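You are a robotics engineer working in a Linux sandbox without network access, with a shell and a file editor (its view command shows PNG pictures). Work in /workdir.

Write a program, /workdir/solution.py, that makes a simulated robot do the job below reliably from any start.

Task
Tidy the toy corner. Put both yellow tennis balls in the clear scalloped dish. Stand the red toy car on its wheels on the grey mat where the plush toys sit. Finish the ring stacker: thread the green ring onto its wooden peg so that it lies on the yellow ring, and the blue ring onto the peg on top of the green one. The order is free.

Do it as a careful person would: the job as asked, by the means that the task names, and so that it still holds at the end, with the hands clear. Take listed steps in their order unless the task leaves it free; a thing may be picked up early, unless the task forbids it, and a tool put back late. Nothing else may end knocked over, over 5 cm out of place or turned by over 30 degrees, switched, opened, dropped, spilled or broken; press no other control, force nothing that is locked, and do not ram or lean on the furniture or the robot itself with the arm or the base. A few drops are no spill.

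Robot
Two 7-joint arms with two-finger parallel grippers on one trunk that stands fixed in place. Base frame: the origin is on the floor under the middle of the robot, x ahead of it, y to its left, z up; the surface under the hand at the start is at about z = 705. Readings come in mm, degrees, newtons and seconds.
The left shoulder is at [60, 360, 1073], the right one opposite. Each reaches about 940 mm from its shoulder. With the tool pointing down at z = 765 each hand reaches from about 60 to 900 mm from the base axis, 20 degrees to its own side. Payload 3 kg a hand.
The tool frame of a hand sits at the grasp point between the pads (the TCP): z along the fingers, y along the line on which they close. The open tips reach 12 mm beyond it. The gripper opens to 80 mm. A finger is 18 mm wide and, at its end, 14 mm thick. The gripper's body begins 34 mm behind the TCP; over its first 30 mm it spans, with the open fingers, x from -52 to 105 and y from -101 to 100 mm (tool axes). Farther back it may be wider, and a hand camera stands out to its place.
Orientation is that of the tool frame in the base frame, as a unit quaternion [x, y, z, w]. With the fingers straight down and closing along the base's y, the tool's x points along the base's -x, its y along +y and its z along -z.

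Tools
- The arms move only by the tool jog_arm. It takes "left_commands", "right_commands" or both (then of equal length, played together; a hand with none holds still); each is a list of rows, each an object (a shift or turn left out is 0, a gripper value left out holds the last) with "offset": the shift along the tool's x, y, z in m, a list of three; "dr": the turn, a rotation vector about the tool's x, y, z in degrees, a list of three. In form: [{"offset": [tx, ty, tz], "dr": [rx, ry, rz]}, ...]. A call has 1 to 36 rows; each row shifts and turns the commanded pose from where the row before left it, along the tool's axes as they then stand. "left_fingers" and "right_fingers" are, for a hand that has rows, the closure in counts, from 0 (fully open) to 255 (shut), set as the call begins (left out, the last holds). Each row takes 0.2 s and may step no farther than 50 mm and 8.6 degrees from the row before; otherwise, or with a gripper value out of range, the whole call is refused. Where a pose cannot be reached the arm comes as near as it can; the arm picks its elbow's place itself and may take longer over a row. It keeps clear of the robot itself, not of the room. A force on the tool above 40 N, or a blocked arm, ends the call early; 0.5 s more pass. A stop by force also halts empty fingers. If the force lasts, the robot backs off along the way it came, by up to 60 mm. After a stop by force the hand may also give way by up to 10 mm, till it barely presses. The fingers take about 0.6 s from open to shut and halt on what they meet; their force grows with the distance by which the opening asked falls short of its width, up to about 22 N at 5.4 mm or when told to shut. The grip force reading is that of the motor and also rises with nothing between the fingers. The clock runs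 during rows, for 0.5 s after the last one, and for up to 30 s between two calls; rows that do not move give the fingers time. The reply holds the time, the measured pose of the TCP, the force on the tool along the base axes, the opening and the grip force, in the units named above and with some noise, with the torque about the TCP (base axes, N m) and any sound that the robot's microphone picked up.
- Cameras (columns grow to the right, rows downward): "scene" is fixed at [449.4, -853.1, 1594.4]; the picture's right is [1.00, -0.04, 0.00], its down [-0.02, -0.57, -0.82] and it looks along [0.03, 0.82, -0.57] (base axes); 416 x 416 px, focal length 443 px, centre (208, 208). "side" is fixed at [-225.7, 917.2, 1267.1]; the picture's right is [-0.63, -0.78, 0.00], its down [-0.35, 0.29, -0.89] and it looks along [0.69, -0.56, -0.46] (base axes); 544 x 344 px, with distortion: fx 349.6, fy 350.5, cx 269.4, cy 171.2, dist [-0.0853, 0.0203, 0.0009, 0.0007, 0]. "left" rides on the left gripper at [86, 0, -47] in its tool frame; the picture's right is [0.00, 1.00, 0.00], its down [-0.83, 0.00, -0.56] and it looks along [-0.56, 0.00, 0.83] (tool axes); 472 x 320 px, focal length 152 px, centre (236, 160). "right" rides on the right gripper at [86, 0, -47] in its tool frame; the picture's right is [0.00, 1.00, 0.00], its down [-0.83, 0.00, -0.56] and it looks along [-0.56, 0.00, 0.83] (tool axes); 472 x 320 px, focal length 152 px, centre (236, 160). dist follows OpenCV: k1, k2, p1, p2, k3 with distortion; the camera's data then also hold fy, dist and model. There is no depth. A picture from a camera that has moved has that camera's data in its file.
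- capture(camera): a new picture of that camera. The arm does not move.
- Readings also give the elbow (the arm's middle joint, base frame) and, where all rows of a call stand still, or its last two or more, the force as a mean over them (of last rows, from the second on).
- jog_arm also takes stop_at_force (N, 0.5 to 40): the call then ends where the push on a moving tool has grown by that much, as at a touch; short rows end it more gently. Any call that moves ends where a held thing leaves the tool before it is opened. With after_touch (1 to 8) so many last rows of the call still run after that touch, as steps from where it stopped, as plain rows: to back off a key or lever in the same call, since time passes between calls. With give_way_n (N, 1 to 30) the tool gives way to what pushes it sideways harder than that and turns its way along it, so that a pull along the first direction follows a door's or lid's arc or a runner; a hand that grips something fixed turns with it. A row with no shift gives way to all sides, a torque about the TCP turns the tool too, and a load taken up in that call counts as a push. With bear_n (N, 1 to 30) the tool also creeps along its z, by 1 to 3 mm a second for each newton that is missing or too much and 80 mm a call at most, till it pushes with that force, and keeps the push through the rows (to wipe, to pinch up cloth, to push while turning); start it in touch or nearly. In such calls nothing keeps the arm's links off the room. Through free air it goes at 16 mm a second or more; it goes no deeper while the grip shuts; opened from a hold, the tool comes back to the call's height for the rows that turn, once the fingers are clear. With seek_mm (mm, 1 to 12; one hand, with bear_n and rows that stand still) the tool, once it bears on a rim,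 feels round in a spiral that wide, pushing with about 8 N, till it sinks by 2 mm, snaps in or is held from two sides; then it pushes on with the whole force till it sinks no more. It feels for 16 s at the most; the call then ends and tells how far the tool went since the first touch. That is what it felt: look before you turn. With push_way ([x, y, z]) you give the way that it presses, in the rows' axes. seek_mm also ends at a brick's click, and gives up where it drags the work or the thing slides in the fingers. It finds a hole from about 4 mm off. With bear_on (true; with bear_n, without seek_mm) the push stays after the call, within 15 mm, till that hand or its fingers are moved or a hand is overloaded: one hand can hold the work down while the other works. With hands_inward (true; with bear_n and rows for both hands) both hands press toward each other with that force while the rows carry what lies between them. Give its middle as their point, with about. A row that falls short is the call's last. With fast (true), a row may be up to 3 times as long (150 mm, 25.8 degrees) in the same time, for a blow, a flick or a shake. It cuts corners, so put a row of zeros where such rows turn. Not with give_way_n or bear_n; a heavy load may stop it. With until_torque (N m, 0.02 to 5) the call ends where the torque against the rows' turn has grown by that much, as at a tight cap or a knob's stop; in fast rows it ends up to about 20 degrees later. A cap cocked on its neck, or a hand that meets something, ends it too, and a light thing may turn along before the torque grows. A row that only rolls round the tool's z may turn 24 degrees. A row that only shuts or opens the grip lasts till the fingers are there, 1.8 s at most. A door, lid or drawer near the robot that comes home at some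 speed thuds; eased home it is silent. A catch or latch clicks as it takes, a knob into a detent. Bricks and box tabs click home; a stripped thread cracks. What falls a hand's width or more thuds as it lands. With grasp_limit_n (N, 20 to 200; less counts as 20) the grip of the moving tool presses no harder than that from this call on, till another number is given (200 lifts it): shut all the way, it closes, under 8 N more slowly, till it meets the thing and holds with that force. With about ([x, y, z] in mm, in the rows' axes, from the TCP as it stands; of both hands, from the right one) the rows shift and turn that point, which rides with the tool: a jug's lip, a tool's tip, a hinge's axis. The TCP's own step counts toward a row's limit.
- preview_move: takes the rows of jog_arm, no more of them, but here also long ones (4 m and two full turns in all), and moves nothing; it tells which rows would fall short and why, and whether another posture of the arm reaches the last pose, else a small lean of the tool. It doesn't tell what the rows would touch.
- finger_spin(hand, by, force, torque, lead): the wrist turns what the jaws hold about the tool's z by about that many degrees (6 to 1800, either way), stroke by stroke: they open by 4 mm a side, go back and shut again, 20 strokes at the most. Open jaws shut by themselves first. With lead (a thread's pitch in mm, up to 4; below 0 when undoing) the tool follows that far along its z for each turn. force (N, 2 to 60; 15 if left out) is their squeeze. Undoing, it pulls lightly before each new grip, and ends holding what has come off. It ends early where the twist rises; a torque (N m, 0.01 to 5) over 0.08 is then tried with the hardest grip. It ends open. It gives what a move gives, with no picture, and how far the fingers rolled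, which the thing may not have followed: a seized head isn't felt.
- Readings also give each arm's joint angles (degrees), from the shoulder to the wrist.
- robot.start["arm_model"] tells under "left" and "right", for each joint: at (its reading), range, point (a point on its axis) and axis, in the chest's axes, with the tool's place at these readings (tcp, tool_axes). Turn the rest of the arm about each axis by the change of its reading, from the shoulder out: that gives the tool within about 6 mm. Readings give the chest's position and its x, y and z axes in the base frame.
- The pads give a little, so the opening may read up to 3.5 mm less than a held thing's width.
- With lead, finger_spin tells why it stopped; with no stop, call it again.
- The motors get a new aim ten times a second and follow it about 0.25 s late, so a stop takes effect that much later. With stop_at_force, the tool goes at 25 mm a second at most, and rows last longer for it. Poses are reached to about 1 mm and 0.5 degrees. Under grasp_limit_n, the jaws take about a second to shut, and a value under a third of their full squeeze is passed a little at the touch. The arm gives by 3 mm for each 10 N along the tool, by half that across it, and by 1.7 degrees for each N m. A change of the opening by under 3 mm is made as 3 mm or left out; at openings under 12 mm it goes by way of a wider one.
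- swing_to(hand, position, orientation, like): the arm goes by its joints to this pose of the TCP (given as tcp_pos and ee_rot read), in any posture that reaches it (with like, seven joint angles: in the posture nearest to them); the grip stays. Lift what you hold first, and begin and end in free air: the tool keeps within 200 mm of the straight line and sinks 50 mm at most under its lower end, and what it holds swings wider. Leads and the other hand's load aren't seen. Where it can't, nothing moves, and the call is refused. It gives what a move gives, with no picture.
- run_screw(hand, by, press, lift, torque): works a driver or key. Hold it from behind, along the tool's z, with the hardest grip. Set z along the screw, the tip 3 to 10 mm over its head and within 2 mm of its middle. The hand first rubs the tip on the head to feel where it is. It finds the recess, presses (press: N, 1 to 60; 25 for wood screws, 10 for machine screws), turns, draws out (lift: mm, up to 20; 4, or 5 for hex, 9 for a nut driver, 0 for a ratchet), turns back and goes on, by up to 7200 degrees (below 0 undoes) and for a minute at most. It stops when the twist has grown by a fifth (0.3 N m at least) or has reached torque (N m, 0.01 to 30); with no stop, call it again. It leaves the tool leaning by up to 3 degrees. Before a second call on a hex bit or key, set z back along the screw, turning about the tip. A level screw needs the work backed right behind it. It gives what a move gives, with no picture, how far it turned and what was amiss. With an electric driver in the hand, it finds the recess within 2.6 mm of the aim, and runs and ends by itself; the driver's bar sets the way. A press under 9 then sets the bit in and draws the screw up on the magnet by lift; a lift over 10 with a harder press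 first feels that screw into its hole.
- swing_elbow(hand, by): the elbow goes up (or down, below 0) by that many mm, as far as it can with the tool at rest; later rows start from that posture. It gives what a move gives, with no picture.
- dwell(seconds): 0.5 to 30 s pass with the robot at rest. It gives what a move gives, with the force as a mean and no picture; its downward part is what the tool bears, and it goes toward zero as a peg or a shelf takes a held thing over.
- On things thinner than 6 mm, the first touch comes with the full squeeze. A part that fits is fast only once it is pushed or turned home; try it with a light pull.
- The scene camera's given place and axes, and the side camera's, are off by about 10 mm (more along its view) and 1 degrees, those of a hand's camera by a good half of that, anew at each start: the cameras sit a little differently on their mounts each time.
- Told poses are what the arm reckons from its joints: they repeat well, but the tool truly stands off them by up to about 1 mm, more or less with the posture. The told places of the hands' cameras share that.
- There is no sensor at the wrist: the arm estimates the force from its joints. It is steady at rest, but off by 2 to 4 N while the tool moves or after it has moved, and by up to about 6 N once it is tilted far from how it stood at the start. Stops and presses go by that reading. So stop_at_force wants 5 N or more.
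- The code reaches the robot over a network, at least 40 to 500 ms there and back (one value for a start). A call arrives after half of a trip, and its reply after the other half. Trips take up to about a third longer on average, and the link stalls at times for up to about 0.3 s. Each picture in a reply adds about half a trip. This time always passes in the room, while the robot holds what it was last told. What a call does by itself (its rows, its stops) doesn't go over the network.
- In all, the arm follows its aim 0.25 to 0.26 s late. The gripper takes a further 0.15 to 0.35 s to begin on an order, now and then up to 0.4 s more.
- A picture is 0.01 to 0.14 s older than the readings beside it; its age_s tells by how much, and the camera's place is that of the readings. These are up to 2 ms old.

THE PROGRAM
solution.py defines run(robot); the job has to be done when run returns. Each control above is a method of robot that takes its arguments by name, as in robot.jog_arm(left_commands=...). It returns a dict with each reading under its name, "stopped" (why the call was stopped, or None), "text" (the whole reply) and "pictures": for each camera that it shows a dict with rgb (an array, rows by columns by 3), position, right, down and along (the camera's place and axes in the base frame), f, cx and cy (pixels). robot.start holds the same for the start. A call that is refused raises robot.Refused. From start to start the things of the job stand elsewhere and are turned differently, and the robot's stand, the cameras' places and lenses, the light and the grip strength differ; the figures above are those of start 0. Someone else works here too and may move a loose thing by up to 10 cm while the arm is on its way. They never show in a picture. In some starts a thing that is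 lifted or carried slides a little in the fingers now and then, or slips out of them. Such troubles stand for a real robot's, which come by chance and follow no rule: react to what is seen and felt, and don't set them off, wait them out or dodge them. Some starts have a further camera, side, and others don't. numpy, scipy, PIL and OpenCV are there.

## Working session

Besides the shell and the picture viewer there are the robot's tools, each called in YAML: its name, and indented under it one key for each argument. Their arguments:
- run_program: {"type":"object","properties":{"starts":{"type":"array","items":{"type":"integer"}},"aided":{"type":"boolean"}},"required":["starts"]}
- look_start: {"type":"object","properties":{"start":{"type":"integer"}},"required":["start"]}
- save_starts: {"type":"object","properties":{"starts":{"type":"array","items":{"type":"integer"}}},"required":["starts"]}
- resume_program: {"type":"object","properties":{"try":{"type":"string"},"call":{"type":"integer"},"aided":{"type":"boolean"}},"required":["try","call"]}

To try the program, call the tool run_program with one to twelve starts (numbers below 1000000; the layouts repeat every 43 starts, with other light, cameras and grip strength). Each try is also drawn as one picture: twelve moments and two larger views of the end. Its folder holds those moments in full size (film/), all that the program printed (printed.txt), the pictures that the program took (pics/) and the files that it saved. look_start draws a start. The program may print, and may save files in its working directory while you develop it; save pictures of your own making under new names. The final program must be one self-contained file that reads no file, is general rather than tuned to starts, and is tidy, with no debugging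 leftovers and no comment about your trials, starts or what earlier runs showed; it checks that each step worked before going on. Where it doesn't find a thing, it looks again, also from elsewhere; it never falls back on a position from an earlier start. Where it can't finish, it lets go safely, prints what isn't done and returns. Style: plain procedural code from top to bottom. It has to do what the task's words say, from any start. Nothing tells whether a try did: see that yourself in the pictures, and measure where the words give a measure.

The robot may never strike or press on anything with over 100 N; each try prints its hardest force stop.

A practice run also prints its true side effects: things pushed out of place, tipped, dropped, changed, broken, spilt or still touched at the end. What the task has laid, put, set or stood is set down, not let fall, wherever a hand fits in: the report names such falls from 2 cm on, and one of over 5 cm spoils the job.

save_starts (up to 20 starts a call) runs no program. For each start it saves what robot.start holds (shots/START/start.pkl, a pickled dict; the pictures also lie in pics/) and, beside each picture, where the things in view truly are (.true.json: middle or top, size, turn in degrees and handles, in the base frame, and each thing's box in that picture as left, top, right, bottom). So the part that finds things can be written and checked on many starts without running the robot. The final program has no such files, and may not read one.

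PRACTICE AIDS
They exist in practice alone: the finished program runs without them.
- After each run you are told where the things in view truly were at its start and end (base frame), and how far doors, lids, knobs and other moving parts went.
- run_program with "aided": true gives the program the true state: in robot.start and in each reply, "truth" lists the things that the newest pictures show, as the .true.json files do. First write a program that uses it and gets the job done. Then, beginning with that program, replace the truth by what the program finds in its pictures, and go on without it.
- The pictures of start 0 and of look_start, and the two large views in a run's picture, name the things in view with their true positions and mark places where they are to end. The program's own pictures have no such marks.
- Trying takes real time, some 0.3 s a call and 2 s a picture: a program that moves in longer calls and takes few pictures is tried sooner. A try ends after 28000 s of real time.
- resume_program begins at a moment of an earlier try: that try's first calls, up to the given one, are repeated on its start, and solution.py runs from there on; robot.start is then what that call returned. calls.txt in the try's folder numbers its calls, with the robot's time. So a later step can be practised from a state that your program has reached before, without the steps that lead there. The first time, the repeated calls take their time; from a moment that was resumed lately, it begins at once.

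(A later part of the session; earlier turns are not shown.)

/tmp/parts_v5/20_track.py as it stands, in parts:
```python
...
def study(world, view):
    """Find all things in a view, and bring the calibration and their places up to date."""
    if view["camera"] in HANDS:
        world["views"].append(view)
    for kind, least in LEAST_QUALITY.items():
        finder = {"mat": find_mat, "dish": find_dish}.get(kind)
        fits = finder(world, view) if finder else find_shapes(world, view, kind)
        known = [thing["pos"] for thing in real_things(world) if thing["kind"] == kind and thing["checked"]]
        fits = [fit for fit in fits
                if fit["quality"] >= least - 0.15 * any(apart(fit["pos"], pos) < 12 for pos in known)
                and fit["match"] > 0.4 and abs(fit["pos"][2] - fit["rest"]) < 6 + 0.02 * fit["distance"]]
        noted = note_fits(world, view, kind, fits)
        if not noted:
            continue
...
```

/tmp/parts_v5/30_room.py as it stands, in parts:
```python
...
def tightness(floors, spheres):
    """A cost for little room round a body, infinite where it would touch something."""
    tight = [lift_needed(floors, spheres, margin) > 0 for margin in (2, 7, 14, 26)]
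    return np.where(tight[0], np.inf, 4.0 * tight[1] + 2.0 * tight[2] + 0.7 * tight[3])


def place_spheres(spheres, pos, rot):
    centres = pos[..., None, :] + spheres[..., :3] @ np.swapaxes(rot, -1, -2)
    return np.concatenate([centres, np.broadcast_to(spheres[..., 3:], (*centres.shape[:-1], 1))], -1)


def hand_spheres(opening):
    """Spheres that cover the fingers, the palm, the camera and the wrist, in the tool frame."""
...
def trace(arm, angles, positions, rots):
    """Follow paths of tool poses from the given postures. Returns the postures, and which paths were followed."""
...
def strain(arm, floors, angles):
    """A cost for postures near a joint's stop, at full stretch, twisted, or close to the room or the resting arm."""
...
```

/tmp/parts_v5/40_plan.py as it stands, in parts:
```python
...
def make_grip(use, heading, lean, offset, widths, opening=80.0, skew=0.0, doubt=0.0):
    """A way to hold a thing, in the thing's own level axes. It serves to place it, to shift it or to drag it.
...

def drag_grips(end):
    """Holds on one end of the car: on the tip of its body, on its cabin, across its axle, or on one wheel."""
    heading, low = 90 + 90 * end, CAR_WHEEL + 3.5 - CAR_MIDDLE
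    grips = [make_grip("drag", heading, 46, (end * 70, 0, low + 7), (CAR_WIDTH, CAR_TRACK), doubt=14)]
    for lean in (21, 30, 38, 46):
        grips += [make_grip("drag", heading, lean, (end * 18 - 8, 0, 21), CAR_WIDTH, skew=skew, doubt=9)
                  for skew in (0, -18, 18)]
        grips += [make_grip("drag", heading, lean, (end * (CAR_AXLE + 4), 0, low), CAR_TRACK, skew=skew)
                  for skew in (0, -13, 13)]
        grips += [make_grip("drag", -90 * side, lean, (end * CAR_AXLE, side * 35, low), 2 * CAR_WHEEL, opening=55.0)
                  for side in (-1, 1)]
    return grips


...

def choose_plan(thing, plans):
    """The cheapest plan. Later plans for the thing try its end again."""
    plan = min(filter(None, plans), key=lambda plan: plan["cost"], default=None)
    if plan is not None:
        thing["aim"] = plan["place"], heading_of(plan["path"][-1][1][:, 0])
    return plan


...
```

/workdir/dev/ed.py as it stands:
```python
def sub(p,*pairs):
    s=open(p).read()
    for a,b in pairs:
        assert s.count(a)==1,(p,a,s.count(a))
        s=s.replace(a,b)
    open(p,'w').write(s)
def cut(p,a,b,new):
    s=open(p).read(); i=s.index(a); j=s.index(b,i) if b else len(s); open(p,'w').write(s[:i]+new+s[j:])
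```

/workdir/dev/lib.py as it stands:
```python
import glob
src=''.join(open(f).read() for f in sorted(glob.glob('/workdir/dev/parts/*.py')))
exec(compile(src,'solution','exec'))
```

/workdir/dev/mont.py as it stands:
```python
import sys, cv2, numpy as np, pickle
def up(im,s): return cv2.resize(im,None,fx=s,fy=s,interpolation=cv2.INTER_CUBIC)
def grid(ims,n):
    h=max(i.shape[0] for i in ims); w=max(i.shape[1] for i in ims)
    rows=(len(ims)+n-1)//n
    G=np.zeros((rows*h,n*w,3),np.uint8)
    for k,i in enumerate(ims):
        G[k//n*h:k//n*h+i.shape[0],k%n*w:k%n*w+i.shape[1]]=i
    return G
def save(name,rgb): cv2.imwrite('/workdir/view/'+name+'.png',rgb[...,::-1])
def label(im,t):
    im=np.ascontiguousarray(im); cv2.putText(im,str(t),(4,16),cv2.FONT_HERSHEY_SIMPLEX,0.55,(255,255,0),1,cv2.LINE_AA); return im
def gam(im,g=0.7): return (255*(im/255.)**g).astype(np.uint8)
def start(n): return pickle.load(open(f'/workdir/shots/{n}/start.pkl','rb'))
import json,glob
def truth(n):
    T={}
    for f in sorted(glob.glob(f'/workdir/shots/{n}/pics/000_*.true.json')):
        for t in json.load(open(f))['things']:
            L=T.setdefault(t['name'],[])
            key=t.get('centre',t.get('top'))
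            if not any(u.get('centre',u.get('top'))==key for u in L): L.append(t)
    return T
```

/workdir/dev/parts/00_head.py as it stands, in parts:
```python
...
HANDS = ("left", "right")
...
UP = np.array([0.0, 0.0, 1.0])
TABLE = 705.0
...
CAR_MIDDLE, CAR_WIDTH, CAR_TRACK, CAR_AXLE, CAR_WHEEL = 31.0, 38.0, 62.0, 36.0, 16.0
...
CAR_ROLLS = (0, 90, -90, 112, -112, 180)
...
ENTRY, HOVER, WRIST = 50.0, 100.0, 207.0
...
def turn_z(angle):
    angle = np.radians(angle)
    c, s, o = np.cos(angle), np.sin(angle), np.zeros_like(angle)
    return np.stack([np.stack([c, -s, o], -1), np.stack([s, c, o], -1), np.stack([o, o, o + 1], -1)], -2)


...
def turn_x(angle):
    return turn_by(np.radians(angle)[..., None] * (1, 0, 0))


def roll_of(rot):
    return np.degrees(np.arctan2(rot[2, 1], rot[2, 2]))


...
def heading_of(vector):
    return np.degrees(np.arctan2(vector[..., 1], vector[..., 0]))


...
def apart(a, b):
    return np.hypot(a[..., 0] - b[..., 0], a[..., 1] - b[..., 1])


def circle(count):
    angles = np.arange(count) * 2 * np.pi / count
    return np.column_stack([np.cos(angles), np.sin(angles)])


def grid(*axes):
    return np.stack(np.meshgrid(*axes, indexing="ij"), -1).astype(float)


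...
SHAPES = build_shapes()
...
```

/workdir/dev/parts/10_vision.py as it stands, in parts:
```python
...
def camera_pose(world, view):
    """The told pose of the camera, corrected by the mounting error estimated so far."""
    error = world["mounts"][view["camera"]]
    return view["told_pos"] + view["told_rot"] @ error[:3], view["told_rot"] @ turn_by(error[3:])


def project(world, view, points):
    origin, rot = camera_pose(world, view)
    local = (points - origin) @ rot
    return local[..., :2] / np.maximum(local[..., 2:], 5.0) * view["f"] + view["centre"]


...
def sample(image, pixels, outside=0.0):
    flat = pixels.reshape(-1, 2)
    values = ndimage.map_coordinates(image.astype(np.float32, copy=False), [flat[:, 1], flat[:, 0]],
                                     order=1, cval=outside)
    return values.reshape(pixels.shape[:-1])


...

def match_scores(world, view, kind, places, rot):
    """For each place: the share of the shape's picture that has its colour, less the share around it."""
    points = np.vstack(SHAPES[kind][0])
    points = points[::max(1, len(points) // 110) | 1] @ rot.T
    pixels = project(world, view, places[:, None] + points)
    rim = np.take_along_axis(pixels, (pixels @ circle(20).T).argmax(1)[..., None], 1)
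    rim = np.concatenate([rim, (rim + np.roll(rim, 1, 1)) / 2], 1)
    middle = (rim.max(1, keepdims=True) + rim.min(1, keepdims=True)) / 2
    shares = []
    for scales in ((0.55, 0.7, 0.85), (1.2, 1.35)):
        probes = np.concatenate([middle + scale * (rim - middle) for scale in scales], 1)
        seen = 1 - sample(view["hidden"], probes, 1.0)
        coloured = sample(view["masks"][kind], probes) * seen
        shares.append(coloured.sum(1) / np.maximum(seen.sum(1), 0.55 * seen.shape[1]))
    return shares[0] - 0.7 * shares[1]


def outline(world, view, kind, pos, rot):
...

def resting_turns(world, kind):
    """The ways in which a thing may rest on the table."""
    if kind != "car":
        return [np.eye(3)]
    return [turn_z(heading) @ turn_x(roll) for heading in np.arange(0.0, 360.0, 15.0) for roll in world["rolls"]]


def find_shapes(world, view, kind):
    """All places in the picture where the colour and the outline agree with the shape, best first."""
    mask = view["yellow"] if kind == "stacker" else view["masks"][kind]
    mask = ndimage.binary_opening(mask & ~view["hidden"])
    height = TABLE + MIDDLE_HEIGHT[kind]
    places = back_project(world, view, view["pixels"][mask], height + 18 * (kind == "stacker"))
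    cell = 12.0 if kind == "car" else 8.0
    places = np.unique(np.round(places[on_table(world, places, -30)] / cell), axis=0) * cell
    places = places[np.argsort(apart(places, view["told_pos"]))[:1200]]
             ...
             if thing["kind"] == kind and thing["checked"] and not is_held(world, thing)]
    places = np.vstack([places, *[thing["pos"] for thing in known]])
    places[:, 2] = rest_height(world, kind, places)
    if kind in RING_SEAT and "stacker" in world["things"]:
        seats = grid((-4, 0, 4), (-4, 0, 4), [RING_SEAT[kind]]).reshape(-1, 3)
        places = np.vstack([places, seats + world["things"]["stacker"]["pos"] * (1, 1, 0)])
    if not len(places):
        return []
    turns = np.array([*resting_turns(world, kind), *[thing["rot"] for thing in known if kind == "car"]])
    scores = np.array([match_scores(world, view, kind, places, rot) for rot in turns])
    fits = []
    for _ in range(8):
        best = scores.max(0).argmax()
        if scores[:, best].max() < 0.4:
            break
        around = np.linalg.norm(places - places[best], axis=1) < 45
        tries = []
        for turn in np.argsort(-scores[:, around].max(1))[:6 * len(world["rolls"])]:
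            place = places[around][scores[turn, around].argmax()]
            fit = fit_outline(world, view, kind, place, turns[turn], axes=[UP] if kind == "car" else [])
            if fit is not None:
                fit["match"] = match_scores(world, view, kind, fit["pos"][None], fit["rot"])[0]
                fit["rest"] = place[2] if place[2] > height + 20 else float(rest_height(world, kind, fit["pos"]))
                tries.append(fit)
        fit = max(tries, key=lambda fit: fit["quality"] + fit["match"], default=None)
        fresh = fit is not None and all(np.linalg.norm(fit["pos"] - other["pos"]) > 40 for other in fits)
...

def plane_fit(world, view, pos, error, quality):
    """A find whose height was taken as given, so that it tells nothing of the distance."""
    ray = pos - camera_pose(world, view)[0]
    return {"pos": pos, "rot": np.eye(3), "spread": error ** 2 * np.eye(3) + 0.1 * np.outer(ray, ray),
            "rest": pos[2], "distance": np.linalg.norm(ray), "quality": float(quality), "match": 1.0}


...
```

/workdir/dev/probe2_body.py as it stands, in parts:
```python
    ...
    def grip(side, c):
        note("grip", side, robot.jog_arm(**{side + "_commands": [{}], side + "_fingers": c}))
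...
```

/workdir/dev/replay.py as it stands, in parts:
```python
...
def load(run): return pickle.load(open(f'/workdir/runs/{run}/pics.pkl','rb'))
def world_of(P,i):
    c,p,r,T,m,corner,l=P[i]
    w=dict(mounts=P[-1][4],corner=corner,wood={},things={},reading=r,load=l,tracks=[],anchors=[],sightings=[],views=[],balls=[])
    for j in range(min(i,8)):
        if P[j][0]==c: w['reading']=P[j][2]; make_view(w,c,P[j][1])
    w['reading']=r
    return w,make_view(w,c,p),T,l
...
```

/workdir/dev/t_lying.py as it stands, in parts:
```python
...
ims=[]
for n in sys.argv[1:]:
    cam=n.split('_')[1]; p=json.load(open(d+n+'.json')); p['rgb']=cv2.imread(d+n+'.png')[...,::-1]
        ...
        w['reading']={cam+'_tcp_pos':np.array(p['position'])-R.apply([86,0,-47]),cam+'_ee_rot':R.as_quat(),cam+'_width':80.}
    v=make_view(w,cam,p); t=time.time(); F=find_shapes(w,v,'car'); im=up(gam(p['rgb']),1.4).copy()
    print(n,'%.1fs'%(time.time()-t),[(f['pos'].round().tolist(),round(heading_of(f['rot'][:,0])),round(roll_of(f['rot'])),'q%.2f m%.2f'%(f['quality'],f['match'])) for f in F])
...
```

View /workdir/view/a.png

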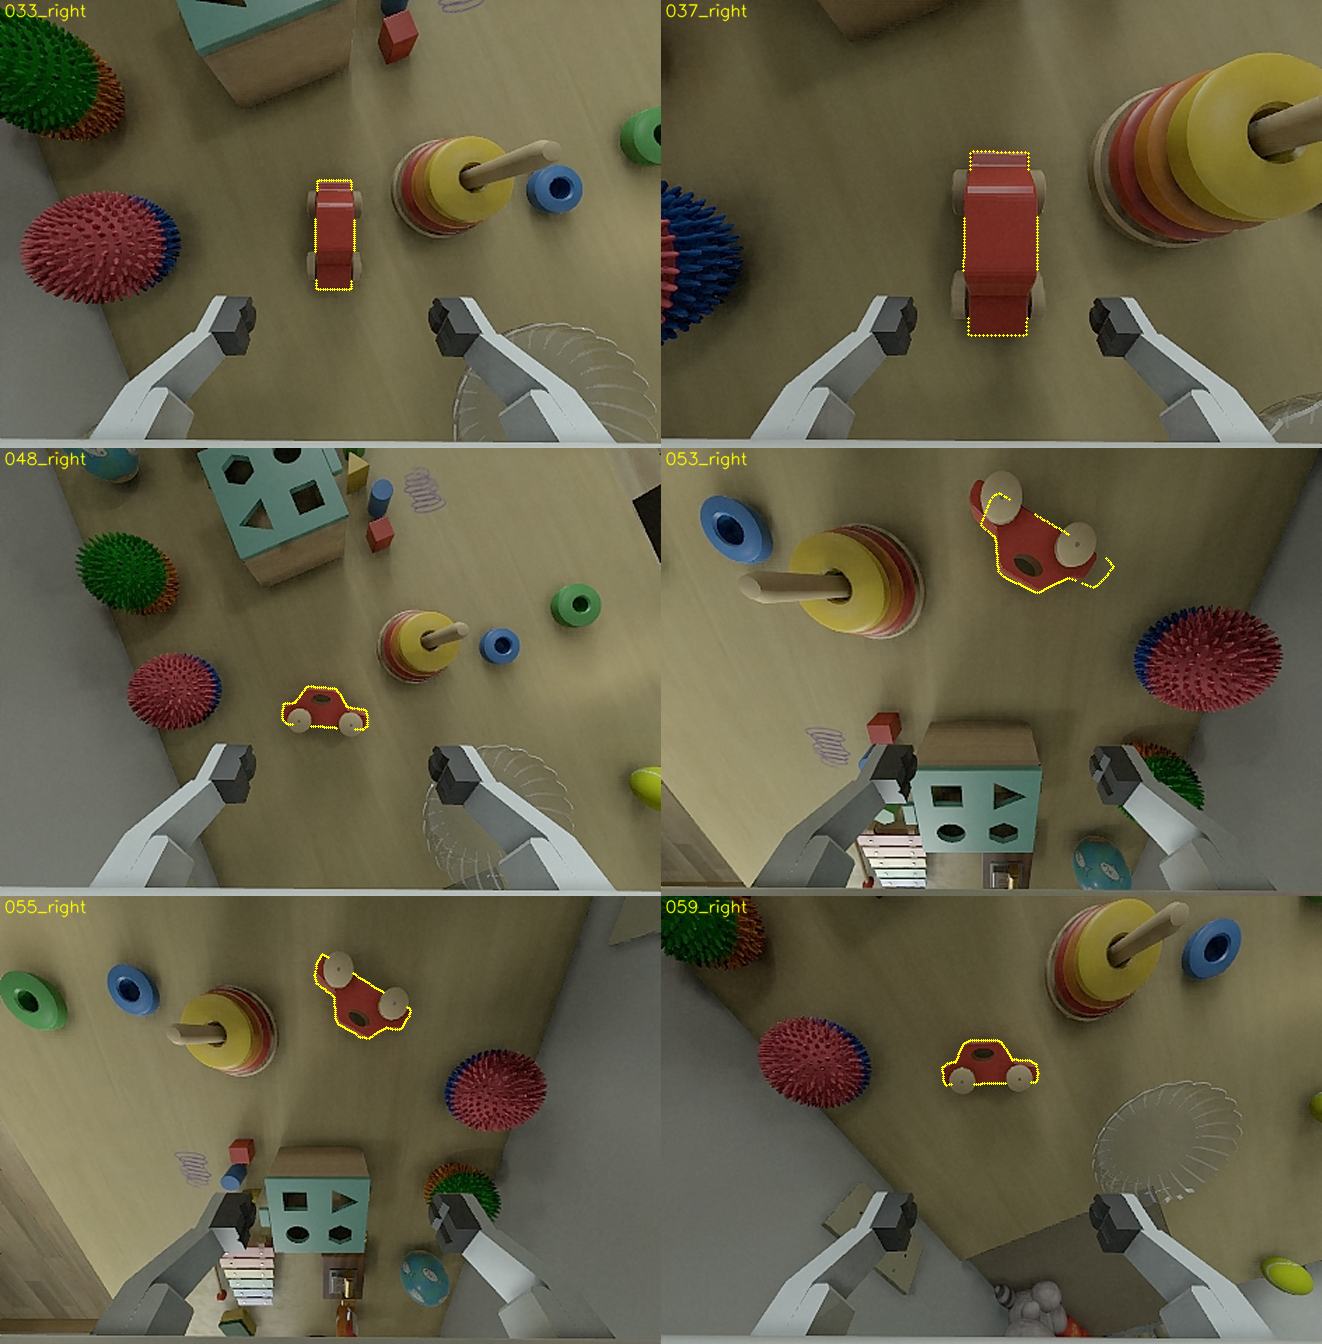

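```bash
cd /workdir/dev; python3 - <<'E'
from ed import *
sub('parts/10_vision.py',('''def match_scores(world, view, kind, places, rot):
''','''def on_wheels(world, view, pixels, places, rot):
    """For a car at each place: which of its pixels show the outer face of a wheel."""
    origin, camera = camera_pose(world, view)
    rays = np.concatenate([(pixels - view["centre"]) / view["f"], np.ones_like(pixels[..., :1])], -1) @ camera.T @ rot
    eye = ((origin - places) @ rot)[:, None]
    hits = eye + rays * np.clip(np.abs(eye[..., 1:2]) - CAR_TRACK / 2, 0, None) / (np.abs(rays[..., 1:2]) + 1e-6)
    return np.hypot(np.abs(hits[..., 0]) - CAR_AXLE, hits[..., 2] + CAR_MIDDLE - CAR_WHEEL) < CAR_WHEEL


def match_scores(world, view, kind, places, rot):
'''),('''        coloured = sample(view["masks"][kind], probes) * seen
        shares.append(coloured.sum(1) / np.maximum(seen.sum(1), 0.55 * seen.shape[1]))
''','''        coloured = sample(view["masks"][kind], probes)
        if kind == "car" and max(scales) < 1:
            coloured = np.abs(on_wheels(world, view, probes, places, rot) - coloured)
        shares.append((coloured * seen).sum(1) / np.maximum(seen.sum(1), 0.55 * seen.shape[1]))
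'''))
E
python3 t_lying.py 033_right 037_right 048_right 053_right 055_right 059_right 060_scene 062_right 065_right 070_right 073_right; sed -n 1,200p t_all.py; ls ../runs/*/pics.pkl | wc -l; cat t_cars.py
```

```text
033_right 2.7s [([783.0, -398.0, 739.0], -113, 0, 'q0.91 m0.86'), ([601.0, -605.0, 734.0], -136, 180, 'q0.27 m0.86'), ([661.0, -385.0, 737.0], 99, 112, 'q0.26 m0.81')]
037_right 1.4s [([653.0, -415.0, 730.0], -117, -112, 'q0.38 m0.74')]
048_right 2.4s [([810.0, -364.0, 736.0], 153, -90, 'q0.88 m0.93'), ([656.0, -413.0, 736.0], -113, -112, 'q0.36 m0.80')]
053_right 2.7s [([823.0, -365.0, 734.0], 153, -90, 'q0.81 m0.91'), ([669.0, -383.0, 734.0], 111, 112, 'q0.35 m0.87')]
055_right 2.6s [([823.0, -365.0, 735.0], 152, -90, 'q0.84 m0.93'), ([666.0, -381.0, 735.0], 122, 112, 'q0.34 m0.78')]
059_right 2.7s [([810.0, -363.0, 736.0], 152, -90, 'q0.87 m0.94'), ([656.0, -412.0, 735.0], -114, -112, 'q0.33 m0.77')]
060_scene 2.0s [([817.0, -364.0, 737.0], 152, -90, 'q0.84 m0.88'), ([631.0, -425.0, 736.0], 174, -112, 'q0.39 m0.74'), ([622.0, -614.0, 736.0], 128, 112, 'q0.21 m0.65')]
062_right 2.4s [([810.0, -363.0, 735.0], 151, -90, 'q0.94 m0.93'), ([649.0, -423.0, 739.0], -134, -112, 'q0.34 m0.81')]
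065_right 1.7s [([809.0, -366.0, 736.0], 152, -90, 'q0.60 m0.89'), ([990.0, 355.0, 737.0], -116, -90, 'q0.54 m0.75'), ([662.0, -399.0, 734.0], -59, -112, 'q0.55 m0.71')]
070_right 1.4s [([648.0, -430.0, 737.0], -16, 112, 'q0.36 m0.80'), ([815.0, -373.0, 736.0], 154, -90, 'q0.38 m0.66'), ([624.0, -576.0, 736.0], 180, -90, 'q0.28 m0.71'), ([750.0, -358.0, 736.0], 122, 90, 'q0.16 m0.41')]
073_right 1.1s [([652.0, -383.0, 738.0], 12, -112, 'q0.44 m0.67'), ([628.0, -613.0, 736.0], 89, 180, 'q0.34 m0.69'), ([653.0, -568.0, 736.0], 49, -112, 'q0.20 m0.50')]
# detection statistics on all recorded hand pictures, without tracking aid
from replay import *
import glob,time,collections
S=collections.defaultdict(list); t0=time.time(); n=0
for run in sorted(glob.glob('/workdir/runs/'+sys.argv[1])):
    name=run.split('/')[-1]; P=load(name)
    for i,(c,p,r,T,m,corner,l) in enumerate(P):
        if c not in HANDS or l is not None: continue
        w,v,T,l=world_of(P,i); n+=1
        for k in ('stacker','dish'):
            tp=true_pose(T,k,v['told_pos'])
            if tp is not None: w['things'][k]={'pos':tp[0]}
        for kind in sys.argv[2].split(','):
            U=[np.array(u['centre'],float) for u in T if u['name']==NM[kind]]
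            fits=[f for f in (find_dish(w,v) if kind=='dish' else find_shapes(w,v,kind)) if f['quality']>=LEAST_QUALITY[kind] and f['match']>0.4 and abs(f['pos'][2]-f['rest'])<6+0.02*f['distance']]
            for u in U:
                d=np.linalg.norm(u-v['told_pos']); px=project(w,v,u+30*np.column_stack([circle(8),np.zeros(8)]))
                if d<400 and sample(v['hidden'],px,1.0).max()==0:
                    ok=any(apart(f['pos'],u)<15 for f in fits); S[kind].append(ok)
                    if not ok: print('miss',name,i+1,kind,'d%.0f'%d,u)
            for f in fits:
                if f['distance']<480 and not any(apart(f['pos'],u)<25 for u in U): print('false',name,i+1,kind,f['pos'].round(),'q%.2f d%.0f'%(f['quality'],f['distance']),[u.tolist() for u in U])
print({k:(len(x),round(np.mean(x),3)) for k,x in S.items()},n,time.time()-t0)
129
from t_plan import *
rng=np.random.default_rng(int(sys.argv[1]))
for n in map(int,sys.argv[2:]):
    w=true_world(n); th=w['things']['car']; p0=th['pos'].copy(); r0=th['rot'].copy(); line=[]; t0=time.time()
    for k in range(4):
        th.update(pos=p0.copy(),rot=turn_z(rng.uniform(0,360)) if k else r0,shifts=0); out='y%.0f:'%heading_of(th['rot'][:,0])
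        for tr in range(5):
            p=plan_pick(w,th,0.01)
            if p is None: out+='NONE'; break
            o=p['option']; turn=wrap(heading_of(p['path'][-1][1][:,0])-heading_of(o['rot'][:,0]))
            out+=p['side'][0].upper()+p['use'][0]+'%.0f '%p['cost']
            th['pos']=p['place']; th['rot']=turn_z(turn)@th['rot']
            if p['use']=='place': break
            th['shifts']+=1
        line.append(out)
    print(n,'%.0fs'%(time.time()-t0),' | '.join(line),flush=True)
```

```bash
cd /workdir/dev; sed -e 's/^ims=\[\]/ims=[]\n_ic=is_car\ndef is_car(w,v,f):\n    r=_ic(w,v,f); print("  is_car",r,f["pos"].round(),round(heading_of(f["rot"][:,0])),round(roll_of(f["rot"])),"q%.2f m%.2f"%(f["quality"],f["match"])); return r\n_fo=fit_outline\ndef fit_outline(w,v,k,p,r,**a):\n    f=_fo(w,v,k,p,r,**a)\n    if f is not None and apart(f["pos"],np.array([790,-396]))<50: print("      try",p,round(heading_of(r[:,0])),round(roll_of(r)),"->",f["pos"],round(heading_of(f["rot"][:,0])),"q%.2f m%.2f"%(f["quality"],match_scores(w,v,k,f["pos"][None],f["rot"])[0]))\n    return f/' t_lying.py > /tmp/t1.py; PYTHONPATH=. python3 /tmp/t1.py 037_right
```

```text
Traceback (most recent call last):
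  File "/tmp/t1.py", line 1, in <module>
    from lib import *
  File "/workdir/dev/lib.py", line 3, in <module>
    exec(compile(src,'solution','exec'))
    ~~~~^^^^^^^^^^^^^^^^^^^^^^^^^^^^^^^^
  File "solution", line 6, in <module>
ModuleNotFoundError: No module named 'cv2'
```

```bash
cd /workdir/dev; cp /tmp/t1.py t_lying2.py; python3 t_lying2.py 037_right
```

```text
037_right 1.5s [([653.0, -415.0, 730.0], -117, -112, 'q0.38 m0.74')]
```

```bash
cd /workdir/dev; sed -i 's/^for n in sys.argv/import lib; lib.is_car=is_car; lib.fit_outline=fit_outline\nfor n in sys.argv/' t_lying2.py; python3 t_lying2.py 037_right
```

```text
      try [ 756. -420.  736.] 90 112 -> [ 765.6 -404.3  742.2] 65 q0.27 m0.75
      try [ 756. -408.  736.] 105 112 -> [ 754.7 -406.2  738.3] 116 q0.20 m0.74
      try [ 792. -396.  736.] -60 -90 -> [ 786.7 -389.1  736.8] -84 q0.23 m0.58
      try [ 792. -432.  736.] 45 -112 -> [ 788.4 -412.7  735.6] 69 q0.26 m0.63
      try [ 780. -432.  736.] 30 -112 -> [ 783.4 -417.4  731.4] 83 q0.23 m0.48
      try [ 792. -396.  736.] -15 112 -> [ 791.1 -398.1  731.8] -22 q0.21 m0.91
      try [ 780. -396.  736.] 150 -112 -> [ 774.5 -390.8  734.6] 158 q0.22 m0.88
      try [ 780. -432.  736.] -150 112 -> [ 781.2 -424.9  734. ] -150 q0.18 m0.84
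      try [ 792. -396.  736.] 135 -112 -> [ 792.8 -397.4  736.2] 117 q0.22 m0.73
      try [ 768. -420.  736.] 120 112 -> [ 771.3 -429.3  736. ] 67 q0.18 m0.32
      try [ 768. -420.  736.] -60 -112 -> [ 766.7 -410.3  737.1] -61 q0.21 m0.73
      try [ 756. -420.  736.] -75 -112 -> [ 762.2 -420.2  735.1] -68 q0.20 m0.84
      try [ 780. -396.  736.] -45 -112 -> [ 775.4 -386.4  743.7] -66 q0.22 m0.57
      try [ 780. -420.  736.] -165 112 -> [ 784.  -417.4  735. ] -163 q0.17 m0.74
      try [ 780. -396.  736.] 120 -112 -> [ 788.6 -406.   733.8] 118 q0.21 m0.74
      try [ 792. -396.  736.] -30 112 -> [ 791.1 -398.1  731.7] -22 q0.21 m0.91
      try [ 768. -408.  736.] -105 -90 -> [ 770.5 -403.3  735.3] -113 q0.28 m0.86
      try [ 780. -408.  736.] -45 -90 -> [ 776.4 -401.8  737.8] -23 q0.14 m0.55
      try [ 780. -384.  736.] 165 -112 -> [ 776.7 -390.1  739.3] -178 q0.10 m0.40
      try [ 792. -408.  736.] -105 90 -> [ 787.  -408.9  732.5] -113 q0.28 m0.78
      try [ 768. -420.  736.] -90 -112 -> [ 770.1 -417.1  727.2] -90 q0.16 m0.80
      try [ 768. -408.  736.] 135 -90 -> [ 769.2 -416.9  735.3] -175 q0.06 m0.64
      try [ 780. -420.  736.] -135 90 -> [ 774.  -424.5  707.1] -112 q0.36 m0.60
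      try [ 780. -432.  736.] -120 90 -> [ 780.7 -428.9  738.1] -110 q0.20 m0.68
      try [ 780. -420.  736.] -135 112 -> [ 779.2 -414.4  731.3] -133 q0.16 m0.74
      try [ 768. -432.  736.] -150 90 -> [ 762.1 -435.2  735.9] -115 q0.11 m0.39
      try [ 756. -420.  736.] 105 90 -> [ 753.1 -414.   736.7] 116 q0.15 m0.79
      try [ 768. -396.  736.] -120 -90 -> [ 771.1 -402.4  733.4] -113 q0.29 m0.85
      try [ 780. -420.  736.] 180 112 -> [ 783.5 -419.5  736.3] -163 q0.19 m0.79
      try [ 792. -420.  736.] 30 -90 -> [ 794.2 -419.1  734.3] 22 q0.15 m0.63
  is_car False [ 771. -402.  733.] -113 -90 q0.29 m0.85
      try [ 816. -384.  736.] -75 112 -> [ 806.3 -397.8  737.4] -77 q0.19 m0.70
      try [ 804. -384.  736.] -90 112 -> [ 798.8 -391.4  739.3] -125 q0.27 m0.54
      try [ 792. -384.  736.] -45 -90 -> [ 809.6 -385.8  735.8] -24 q0.17 m0.78
      try [ 804. -372.  736.] 105 -112 -> [ 796.8 -388.8  734.4] 101 q0.28 m0.76
      try [ 804. -384.  736.] 135 90 -> [ 798.4 -381.7  736.3] 146 q0.14 m0.78
      try [ 792. -384.  736.] -60 112 -> [ 782.6 -384.7  743.3] -115 q0.21 m0.48
      try [ 792. -384.  736.] -30 -90 -> [ 790.  -377.1  735.7] -23 q0.19 m0.82
      try [ 792. -384.  736.] 135 -112 -> [ 794.6 -389.7  729.7] 116 q0.26 m0.75
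      try [ 792. -384.  736.] -15 112 -> [ 794.8 -369.   735.9] -7 q0.09 m0.82
      try [ 804. -384.  736.] -60 -90 -> [ 787.6 -388.   734.1] -84 q0.22 m0.53
      try [ 804. -384.  736.] 90 -112 -> [ 796.9 -388.8  734.7] 100 q0.31 m0.75
      try [ 792. -372.  736.] -60 -112 -> [ 788.8 -373.9  734.4] -65 q0.08 m0.66
      try [ 792. -360.  736.] 0 112 -> [ 783.2 -366.8  733.1] 23 q0.20 m0.69
      try [ 792. -372.  736.] 45 112 -> [ 785.6 -382.6  726. ] 44 q0.20 m0.70
      try [ 780. -372.  736.] 60 112 -> [ 779.7 -366.7  737. ] 74 q0.27 m0.67
      try [ 792. -384.  736.] 150 90 -> [ 800.4 -383.   739.7] 174 q0.23 m0.72
      try [ 792. -372.  736.] 120 -112 -> [ 791.8 -372.3  713.2] 82 q0.20 m0.50
      try [ 792. -360.  736.] 30 112 -> [ 782.4 -368.3  734.9] 24 q0.19 m0.55
      try [ 792. -360.  736.] -165 -112 -> [ 777.6 -375.   737.7] -106 q0.25 m0.60
      try [ 804. -408.  736.] -90 90 -> [ 788.6 -407.   728.9] -104 q0.23 m0.66
      try [ 780. -372.  736.] -120 -112 -> [ 775.6 -380.4  740.1] -105 q0.28 m0.64
      try [ 792. -360.  736.] 150 -112 -> [ 788.8 -357.5  725.2] 157 q0.17 m0.74
      try [ 792. -372.  736.] 15 112 -> [ 780.9 -373.5  735.3] 25 q0.22 m0.60
      try [ 780. -372.  736.] 165 -112 -> [ 768.6 -370.6  734.1] -160 q0.18 m0.64
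      try [ 792. -372.  736.] -15 -90 -> [ 790.7 -377.4  735.7] -23 q0.19 m0.78
      try [ 804. -384.  736.] 90 -90 -> [ 794.  -389.2  735.3] 97 q0.25 m0.66
      try [ 804. -372.  736.] 75 -90 -> [ 806.2 -373.4  729.2] 54 q0.29 m0.47
      try [ 780. -372.  736.] 60 90 -> [ 782.7 -367.8  737.1] 74 q0.27 m0.71
      try [ 792. -372.  736.] 120 112 -> [ 791.2 -373.5  732.4] 112 q0.26 m0.72
      try [ 804. -384.  736.] -75 90 -> [ 795.  -391.5  736.9] -96 q0.10 m0.66
  is_car False [ 797. -389.  735.] 100 -112 q0.31 m0.75
      try [ 768. -372.  736.] -120 -112 -> [ 775.2 -380.9  741.3] -105 q0.26 m0.65
      try [ 768. -372.  736.] -150 -112 -> [ 767.7 -371.4  738.4] -159 q0.17 m0.71
      try [ 768. -372.  736.] 75 112 -> [ 775.3 -381.9  738.5] 68 q0.31 m0.80
      try [ 768. -372.  736.] -135 -112 -> [ 773.8 -384.3  743.4] -106 q0.28 m0.72
      try [ 780. -348.  736.] -165 -112 -> [ 773.6 -352.4  734.3] -167 q0.15 m0.78
      try [ 780. -348.  736.] 180 -112 -> [ 772.3 -355.8  735.3] -166 q0.16 m0.69
      try [ 768. -372.  736.] 135 112 -> [ 767.7 -367.   745.4] 128 q0.17 m0.53
      try [ 768. -372.  736.] -150 -90 -> [ 768.8 -375.8  735.4] -159 q0.14 m0.48
  is_car False [ 775. -382.  739.] 68 112 q0.31 m0.80
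  is_car True [ 653. -415.  730.] -117 -112 q0.38 m0.74
      try [ 804. -336.  736.] 0 112 -> [ 790.2 -346.3  733.5] 15 q0.14 m0.69
  is_car False [ 790. -346.  733.] 15 112 q0.14 m0.69
037_right 1.6s [([653.0, -415.0, 730.0], -117, -112, 'q0.38 m0.74')]
```

```bash
cd /workdir/dev; python3 - <<'E'
from ed import *
cut('parts/10_vision.py','def resting_turns(','def find_shapes(','')
sub('parts/10_vision.py',('def find_shapes(world, view, kind):','def find_shapes(world, view, kind, roll=0.0):'),
('''    turns = np.array([*resting_turns(world, kind), *[thing["rot"] for thing in known if kind == "car"]])
''','''    headings = [*range(0, 360, 15), *[heading_of(thing["rot"][:, 0]) for thing in known]] if kind == "car" else [0]
    turns = turn_z(np.array(headings, float)) @ turn_x(roll)
'''),('[:6 * len(world["rolls"])]','[:6]'),
('''def plane_fit(''','''def find_car(world, view):
    """Of the ways in which the car may rest at a place, keep the one that fits best."""
    fits = [fit for roll in world["rolls"] for fit in find_shapes(world, view, "car", roll)]
    fits.sort(key=lambda fit: -fit["quality"] - fit["match"])
    return [fit for rank, fit in enumerate(fits) if all(apart(fit["pos"], other["pos"]) > 40 for other in fits[:rank])]


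def plane_fit('''))
sub('parts/20_track.py',('{"mat": find_mat, "dish": find_dish}','{"mat": find_mat, "dish": find_dish, "car": find_car}'))
E
sed -i "s/F=find_shapes(w,v,'car')/F=find_car(w,v)/" t_lying.py
python3 t_lying.py 033_right 037_right 048_right 053_right 055_right 059_right 060_scene 062_right 065_right 070_right 073_right
cat > t_rolls.py <<'E'
# per recorded hand picture: best score per roll at the true car, and false finds
from replay import *
import glob,time,collections,lib
t0=time.time(); out=[]
for run in sorted(glob.glob('/workdir/runs/'+sys.argv[1])):
    name=run.split('/')[-1]
    try: P=load(name)
    except Exception: continue
    for i,(c,p,r,T,m,corner,l) in enumerate(P):
        U=[u for u in T if u['name']=='toy car']
        if c not in HANDS or l is not None or not T: continue
        if not U and i%4: continue
        w,v,T,l=world_of(P,i)
        u=U[0] if U else None
        d=np.linalg.norm(np.array(u['centre'])-v['told_pos']) if U else 9999
        if d>480 and i%4: continue
        fits=[dict(f,roll=roll) for roll in CAR_ROLLS for f in find_shapes(w,v,'car',roll) if f['quality']>=0.45 and f['match']>0.4 and abs(f['pos'][2]-f['rest'])<6+0.02*f['distance']]
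        vis=u is not None and sample(v['hidden'],project(w,v,np.array(u['centre'])+30*np.column_stack([circle(8),np.zeros(8)])),1.0).max()==0
        out.append((name,i+1,u,d,vis,fits))
pickle.dump(out,open(sys.argv[2],'wb')); print(len(out),time.time()-t0)
E
ls -d ../runs/*/pics.pkl | sed 's/.*runs.//; s/_.*//' | uniq -c | tr '\n' ' '
```

```text
033_right 2.5s [([784.0, -396.0, 740.0], 67, 0, 'q0.92 m0.86'), ([661.0, -385.0, 737.0], 99, 112, 'q0.26 m0.81'), ([599.0, -613.0, 735.0], 63, -112, 'q0.26 m0.72')]
037_right 1.3s [([784.0, -396.0, 736.0], 67, 0, 'q0.82 m0.85'), ([653.0, -415.0, 730.0], -117, -112, 'q0.38 m0.74'), ([705.0, -378.0, 740.0], -108, -112, 'q0.19 m0.72')]
048_right 2.2s [([810.0, -364.0, 736.0], 152, -90, 'q0.88 m0.93'), ([656.0, -413.0, 736.0], -113, -112, 'q0.36 m0.80'), ([617.0, -556.0, 736.0], 88, 112, 'q0.18 m0.60')]
053_right 2.5s [([823.0, -365.0, 734.0], 153, -90, 'q0.81 m0.91'), ([669.0, -383.0, 734.0], 111, 112, 'q0.35 m0.87'), ([620.0, -615.0, 734.0], 55, 180, 'q0.43 m0.69')]
055_right 2.3s [([823.0, -365.0, 735.0], 152, -90, 'q0.84 m0.93'), ([666.0, -381.0, 735.0], 122, 112, 'q0.34 m0.78'), ([670.0, -585.0, 736.0], 15, -112, 'q0.19 m0.57')]
059_right 2.1s [([812.0, -360.0, 733.0], 153, -112, 'q0.68 m0.71'), ([656.0, -412.0, 735.0], -114, -112, 'q0.33 m0.77'), ([999.0, -644.0, 734.0], 36, 180, 'q0.29 m0.38')]
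060_scene 1.8s [([817.0, -364.0, 737.0], 152, -90, 'q0.84 m0.88'), ([631.0, -425.0, 736.0], 174, -112, 'q0.39 m0.74'), ([666.0, -405.0, 736.0], 64, 112, 'q0.36 m0.69'), ([622.0, -614.0, 736.0], 128, 112, 'q0.21 m0.65')]
062_right 2.2s [([810.0, -363.0, 735.0], 151, -90, 'q0.94 m0.93'), ([649.0, -423.0, 739.0], -134, -112, 'q0.34 m0.81')]
065_right 1.7s [([809.0, -367.0, 736.0], 153, -90, 'q0.61 m0.89'), ([991.0, 357.0, 737.0], -112, -90, 'q0.62 m0.77'), ([662.0, -399.0, 734.0], -59, -112, 'q0.55 m0.71'), ([995.0, 282.0, 736.0], -170, 180, 'q0.33 m0.65')]
070_right 1.1s [([648.0, -430.0, 737.0], -16, 112, 'q0.36 m0.80'), ([815.0, -373.0, 736.0], 154, -90, 'q0.38 m0.66'), ([793.0, -330.0, 735.0], -106, 112, 'q0.27 m0.73'), ([624.0, -576.0, 736.0], 180, -90, 'q0.28 m0.71'), ([743.0, -328.0, 736.0], -46, 112, 'q0.10 m0.39')]
073_right 0.9s [([638.0, -635.0, 736.0], -85, 0, 'q0.43 m0.67'), ([636.0, -386.0, 738.0], -171, 112, 'q0.39 m0.68'), ([598.0, -573.0, 736.0], 147, 112, 'q0.17 m0.52')]
      1 005       4 006       6 007      11 008      12 009       6 010      10 011       3 013      12 014      12 015       4 017       3 018      12 019       8 020       3 023      12 024       6 025       3 028       1 030 
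```

```bash
cd /workdir/dev; sed -i "s/F=find_shapes(w,v,'car')/F=find_shapes(w,v,'car',-90)/; s/np.array(\[790,-396\]))<50/np.array([810,-363]))<90/" t_lying2.py; python3 t_lying2.py 059_right; (python3 t_rolls.py '02[0-4]*' /tmp/rolls_a.pkl > /tmp/ra.txt 2>&1 &)
```

```text
  is_car False [1036. -460.  735.] -22 -90 q0.43 m0.80
      try [ 804. -384.  736.] -45 -90 -> [ 819.4 -375.5  732.2] -29 q0.37 m0.68
      try [ 804. -384.  736.] -30 -90 -> [ 811.4 -371.2  732.3] -26 q0.36 m0.70
      try [ 816. -384.  736.] -15 -90 -> [ 809.9 -370.6  733.7] -23 q0.37 m0.72
      try [ 804. -372.  736.] -60 -90 -> [ 818.4 -375.5  732.1] -32 q0.34 m0.75
      try [ 816. -372.  736.] 30 -90 -> [ 813.9 -374.3  733.7] -15 q0.26 m0.80
      try [ 792. -360.  736.] -150 -90 -> [ 796.4 -360.7  729.6] -158 q0.14 m0.75
  is_car True [ 818. -376.  732.] -32 -90 q0.34 m0.75
      try [ 828. -336.  736.] 105 -90 -> [ 833.3 -333.4  737.5] 102 q0.22 m0.67
      try [ 816. -336.  736.] 180 -90 -> [ 821.9 -338.8  736.4] -176 q0.20 m0.62
      try [ 792. -336.  736.] -165 -90 -> [ 800.  -337.4  735.8] 179 q0.19 m0.60
      try [ 792. -336.  736.] 165 -90 -> [ 799.8 -337.4  735.9] 178 q0.21 m0.58
      try [ 804. -336.  736.] 75 -90 -> [ 808.2 -325.2  736.4] 64 q0.20 m0.48
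      try [ 828. -336.  736.] -15 -90 -> [ 821.  -343.7  735.7] -29 q0.32 m0.56
  is_car False [ 833. -333.  738.] 102 -90 q0.22 m0.67
  is_car False [1011. -465.  734.] 38 -90 q0.23 m0.86
  is_car False [1051. -514.  736.] -158 -90 q0.14 m0.68
  is_car True [ 676. -380.  737.] 62 -90 q0.13 m0.68
  is_car False [1041. -520.  737.] -173 -90 q0.21 m0.67
059_right 0.4s [([818.0, -376.0, 732.0], -32, -90, 'q0.34 m0.75'), ([676.0, -380.0, 737.0], 62, -90, 'q0.13 m0.68')]
```

```bash
cd /workdir/dev; cat >> t_lying2.py <<'E'
for h in (135,150,165,-30):
    P=grid(np.arange(792,830,6),np.arange(-384,-340,6),[736]); print(h); print((match_scores(w,v,'car',P.reshape(-1,3),turn_z(float(h))@turn_x(-90.)).reshape(P.shape[:2])*100).round())
E
python3 t_lying2.py 059_right | tail -33
```

```text
059_right 0.4s [([818.0, -376.0, 732.0], -32, -90, 'q0.34 m0.75'), ([676.0, -380.0, 737.0], 62, -90, 'q0.13 m0.68')]
135
[[41. 38. 29. 34. 40. 48. 59. 43.]
 [41. 44. 46. 46. 63. 65. 57. 54.]
 [52. 53. 49. 48. 64. 78. 69. 62.]
 [51. 47. 58. 53. 67. 74. 66. 58.]
 [47. 54. 43. 50. 64. 59. 60. 55.]
 [44. 49. 49. 54. 60. 62. 58. 56.]
 [48. 51. 48. 49. 60. 58. 63. 60.]]
150
[[32. 37. 33. 32. 49. 59. 54. 52.]
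 [35. 18. 28. 52. 71. 61. 54. 47.]
 [18. 26. 46. 76. 79. 72. 57. 47.]
 [25. 27. 56. 89. 84. 60. 50. 48.]
 [20. 37. 65. 80. 72. 58. 45. 48.]
 [41. 43. 58. 74. 72. 60. 55. 52.]
 [40. 36. 49. 60. 56. 58. 54. 53.]]
165
[[35. 49. 58. 61. 52. 43. 46. 63.]
 [46. 55. 64. 59. 44. 39. 54. 61.]
 [47. 57. 73. 62. 56. 49. 52. 63.]
 [49. 62. 59. 61. 61. 56. 61. 60.]
 [37. 33. 65. 78. 77. 66. 60. 58.]
 [25. 44. 65. 73. 74. 63. 57. 54.]
 [23. 38. 55. 60. 69. 60. 54. 47.]]
-30
[[79. 69. 62. 58. 54. 43. 38. 32.]
 [79. 72. 62. 54. 49. 37. 23. 19.]
 [85. 81. 67. 57. 47. 33. 25. 28.]
 [83. 84. 70. 66. 55. 41. 40. 39.]
 [82. 82. 77. 60. 50. 37. 46. 50.]
 [76. 77. 64. 49. 43. 46. 48. 63.]
 [72. 69. 53. 42. 34. 43. 57. 60.]]
```

```bash
cd /workdir/dev; python3 - <<'E'
import pickle
P=pickle.load(open('/workdir/runs/028_start70/pics.pkl','rb'))
for u in P[7][3]:
    if 'car' in u['name']: print(u)
E
cat t_plan.py | head -50
```

```text
{'name': 'toy car', 'centre': [877.0, -44.0, 736.0], 'size': [125.0, 62.0, 62.0], 'yaw': -138.0, 'tilt': 0, 'foot_top_z': [705.0, 767.0]}
{'name': 'front wheels of the red toy car', 'centre': [850.0, -68.0, 721.0], 'moves': 'turns', 'axis': [0.67, -0.74, 0.0], 'pivot': [850.0, -68.0, 721.0], 'now': -0.0, 'shut_open': [0.0, 360.0]}
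{'name': 'rear wheels of the red toy car', 'centre': [904.0, -20.0, 721.0], 'moves': 'turns', 'axis': [0.67, -0.74, 0.0], 'pivot': [904.0, -20.0, 721.0], 'now': -0.0, 'shut_open': [0.0, 360.0]}
from lib import *
from mont import start,truth,pickle
import time,sys
np.set_printoptions(suppress=True,linewidth=170,precision=2)
NM={'ball':'tennis ball','green':'green stacking ring','blue':'blue stacking ring','car':'toy car','stacker':'ring stacker','dish':'clear scalloped dish'}
def true_world(n):
    s=start(n); T=truth(n); corner=np.array(T['grey top'][0]['top'])-[203,224,0.]
    w=dict(mounts={c:np.zeros(6) for c in s['pictures']},corner=corner,wood={},things={},reading=s,tracks=[],anchors=[],sightings=[],views=[],balls=[],load=None,
           arms={h:make_arm(s,h) for h in HANDS},dice=np.random.default_rng(0))
    w['free votes']=np.zeros(VOXELS.shape[:-1],int); w['full votes']=np.zeros(VOXELS.shape[:-1],int)
    for k,nm in NM.items():
        for t in T[nm]:
            th=dict(kind=k,pos=np.array([*t['centre'][:2],TABLE+MIDDLE_HEIGHT[k]]),rot=turn_z(t['yaw'] if k=='car' else 0.),shifts=0)
            w['things'][k]=th
            if k=='ball': w['balls'].append(th)
    for nm,L in T.items():
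        for t in L:
            if nm not in NM.values() and 'size' in t and 'centre' in t and 'stacking' not in nm:
                c=np.array(t['centre']); loc=(VOXELS-c)@turn_z(t['yaw'])
                w['full votes'][(np.abs(loc)<np.array(t['size'])/2+2).all(-1)]=9
    return w
if __name__=='__main__':
  for n in map(int,sys.argv[1:]):
    w=true_world(n); out=[]; t0=time.time()
    for th in [w['things'][k] for k in ('car','green','blue')]+w['balls']:
        for tr in range(4):
            p=plan_pick(w,th,0.01)
            if p is None: out.append(th['kind']+' NONE'); break
            o=p['option']; zs=np.array([q[0][2] for q in p['path']])-o['pos'][2]
            turn=wrap(heading_of(p['path'][-1][1][:,0])-heading_of(o['rot'][:,0]))
            out.append('%s:%s %s%s c%.0f L%.0f t%.0f z%.0f'%(th['kind'][:2],p['side'][0],p['use']+('S%d_'%o['grip']['skew'] if o['grip']['skew'] else ''),'' if p['use']=='place' else '%.0f'%apart(p['place'],th['pos']),p['cost'],np.degrees(np.arccos(-o['rot'][2,2])),turn,zs.max()))
            th['pos']=p['place']; th['rot']=turn_z(turn+o['grip']['skew'])@th['rot'] if th['kind']=='car' else th['rot']
            if p['use']=='place': break
            th['shifts']+=1
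    print(n,'%.0fs'%(time.time()-t0),' | '.join(out),flush=True)
```

```bash
cd /workdir/dev; python3 - <<'E'
from ed import *
sub('parts/40_plan.py',('''def drag_grips(end):''','''def wheel_grip(use, end, flank, slant, facing=1):
    """A hold on the rim of one wheel, from a slant off the car's upright. Facing 1 has the camera toward the car."""
    offset = (end * CAR_AXLE, flank * 35, CAR_WHEEL - CAR_MIDDLE + 3.5 * np.sign(90 - slant))
    return make_grip(use, -90 * flank * facing, slant * facing, offset, 2 * CAR_WHEEL, opening=55.0)


def drag_grips(end):'''),
('''        grips += [make_grip("drag", -90 * side, lean, (end * CAR_AXLE, side * 35, low), 2 * CAR_WHEEL, opening=55.0)
                  for side in (-1, 1)]
''','''        grips += [wheel_grip("drag", end, flank, lean) for flank in (-1, 1)]
'''),
('''def choose_plan(''','''def rolling_way(car, grip):
    """The hand's places and turns that roll a fallen car from its roof onto a side, or from a side onto its wheels."""
    roll = abs(roll_of(car["rot"]))
    angles = np.linspace(0, -np.sign(grip["offset"][1]) * (90 if roll > 150 else roll), 11)
    rots = car["rot"] @ turn_x(angles)
    heights = -(rots[:, 2] @ np.vstack(sum(SHAPES["car"], [])).T).min(1)
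    shifts = np.outer(np.r_[0, heights[1:]].cumsum() * np.radians(angles[1]), np.cross(car["rot"][:, 0], UP))
    return car["pos"] + shifts + np.outer(heights - heights[0] + 3, UP) + rots @ grip["offset"], rots @ grip["rot"]


def plan_roll(world, side, car, option, floors):
    """A plan to roll the car by this option, if the arm can follow and all stays clear."""
    arm, (way, rots) = world["arms"][side], rolling_way(car, option["grip"])
    local = place_spheres(option["spheres"] - (*option["pos"], 0), np.zeros(3), option["rot"].T)
    postures, followed = trace(arm, option["angles"][None], np.vstack([way, way[-1] - ENTRY * rots[-1, :, 2]])[None],
                               np.vstack([rots, rots[-1:]])[None])
    cost = option["cost"] + tightness(floors, place_spheres(local, way, rots)).max() + strain(arm, floors, postures).max()
    hand = place_spheres(hand_spheres(option["grip"]["opening"]), way, rots)
    if not (followed[0] and np.isfinite(cost) and (hand[..., 2] - hand[..., 3]).min() > TABLE + 8):
        return None
    return {"side": side, "option": option, "cost": cost, "use": "roll"}


def choose_plan('''))
E
cat > t_right.py <<'E'
from t_plan import *
car={'pos':np.array([0,0,736.]),'kind':'car'}
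for roll in (90,112,180):
    car['rot']=turn_x(float(roll)); car['pos'][2]=TABLE-(car['rot'][2]@np.vstack(sum(SHAPES['car'],[])).T).min()
    for facing in (1,-1):
        row=[]
        for slant in ((15,21,27,32,38,44,50,56) if roll<150 else (105,115,125,135,145,155,165)):
            g=wheel_grip('roll',1,1,slant,facing); way,rots=rolling_way(car,g); h=place_spheres(hand_spheres(55.),way,rots); low=(h[...,2]-h[...,3])-TABLE
            row.append('%d:%.0f/%.0f(f%.0f)'%(slant,low[0,6:].min()-3,low[-1,6:].min(),low[:,:6].min()))
        print(roll,car['pos'][2],facing,*row)
print(way[[0,-1]])
E
python3 t_right.py; cat /tmp/ra.txt
```

```text
90 736.0 1 15:-30/50(f8) 21:-20/46(f8) 27:-10/40(f9) 32:-1/35(f9) 38:11/28(f9) 44:22/20(f9) 50:34/13(f10) 56:46/5(f10)
90 736.0 -1 15:25/40(f8) 21:33/28(f8) 27:40/16(f9) 32:47/6(f9) 38:54/-6(f9) 44:62/-18(f9) 50:69/-29(f10) 56:76/-41(f10)
112 733.9670313744681 1 15:-58/50(f8) 21:-51/46(f8) 27:-44/40(f9) 32:-37/35(f9) 38:-28/28(f9) 44:-19/20(f9) 50:-8/13(f10) 56:3/5(f10)
112 733.9670313744681 -1 15:-16/40(f8) 21:6/28(f8) 27:13/16(f9) 32:19/6(f9) 38:26/-6(f9) 44:34/-18(f9) 50:41/-29(f10) 56:49/-41(f10)
180 735.0 1 105:-47/97(f40) 115:-31/89(f40) 125:-13/78(f39) 135:7/66(f39) 145:27/53(f38) 155:47/41(f38) 165:66/28(f38)
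180 735.0 -1 105:8/86(f40) 115:20/67(f40) 125:33/47(f39) 135:45/27(f39) 145:57/8(f38) 155:69/-10(f38) 165:77/-27(f38)
[[ 36.   -35.   756.5 ]
 [ 36.    69.93 774.  ]]
```

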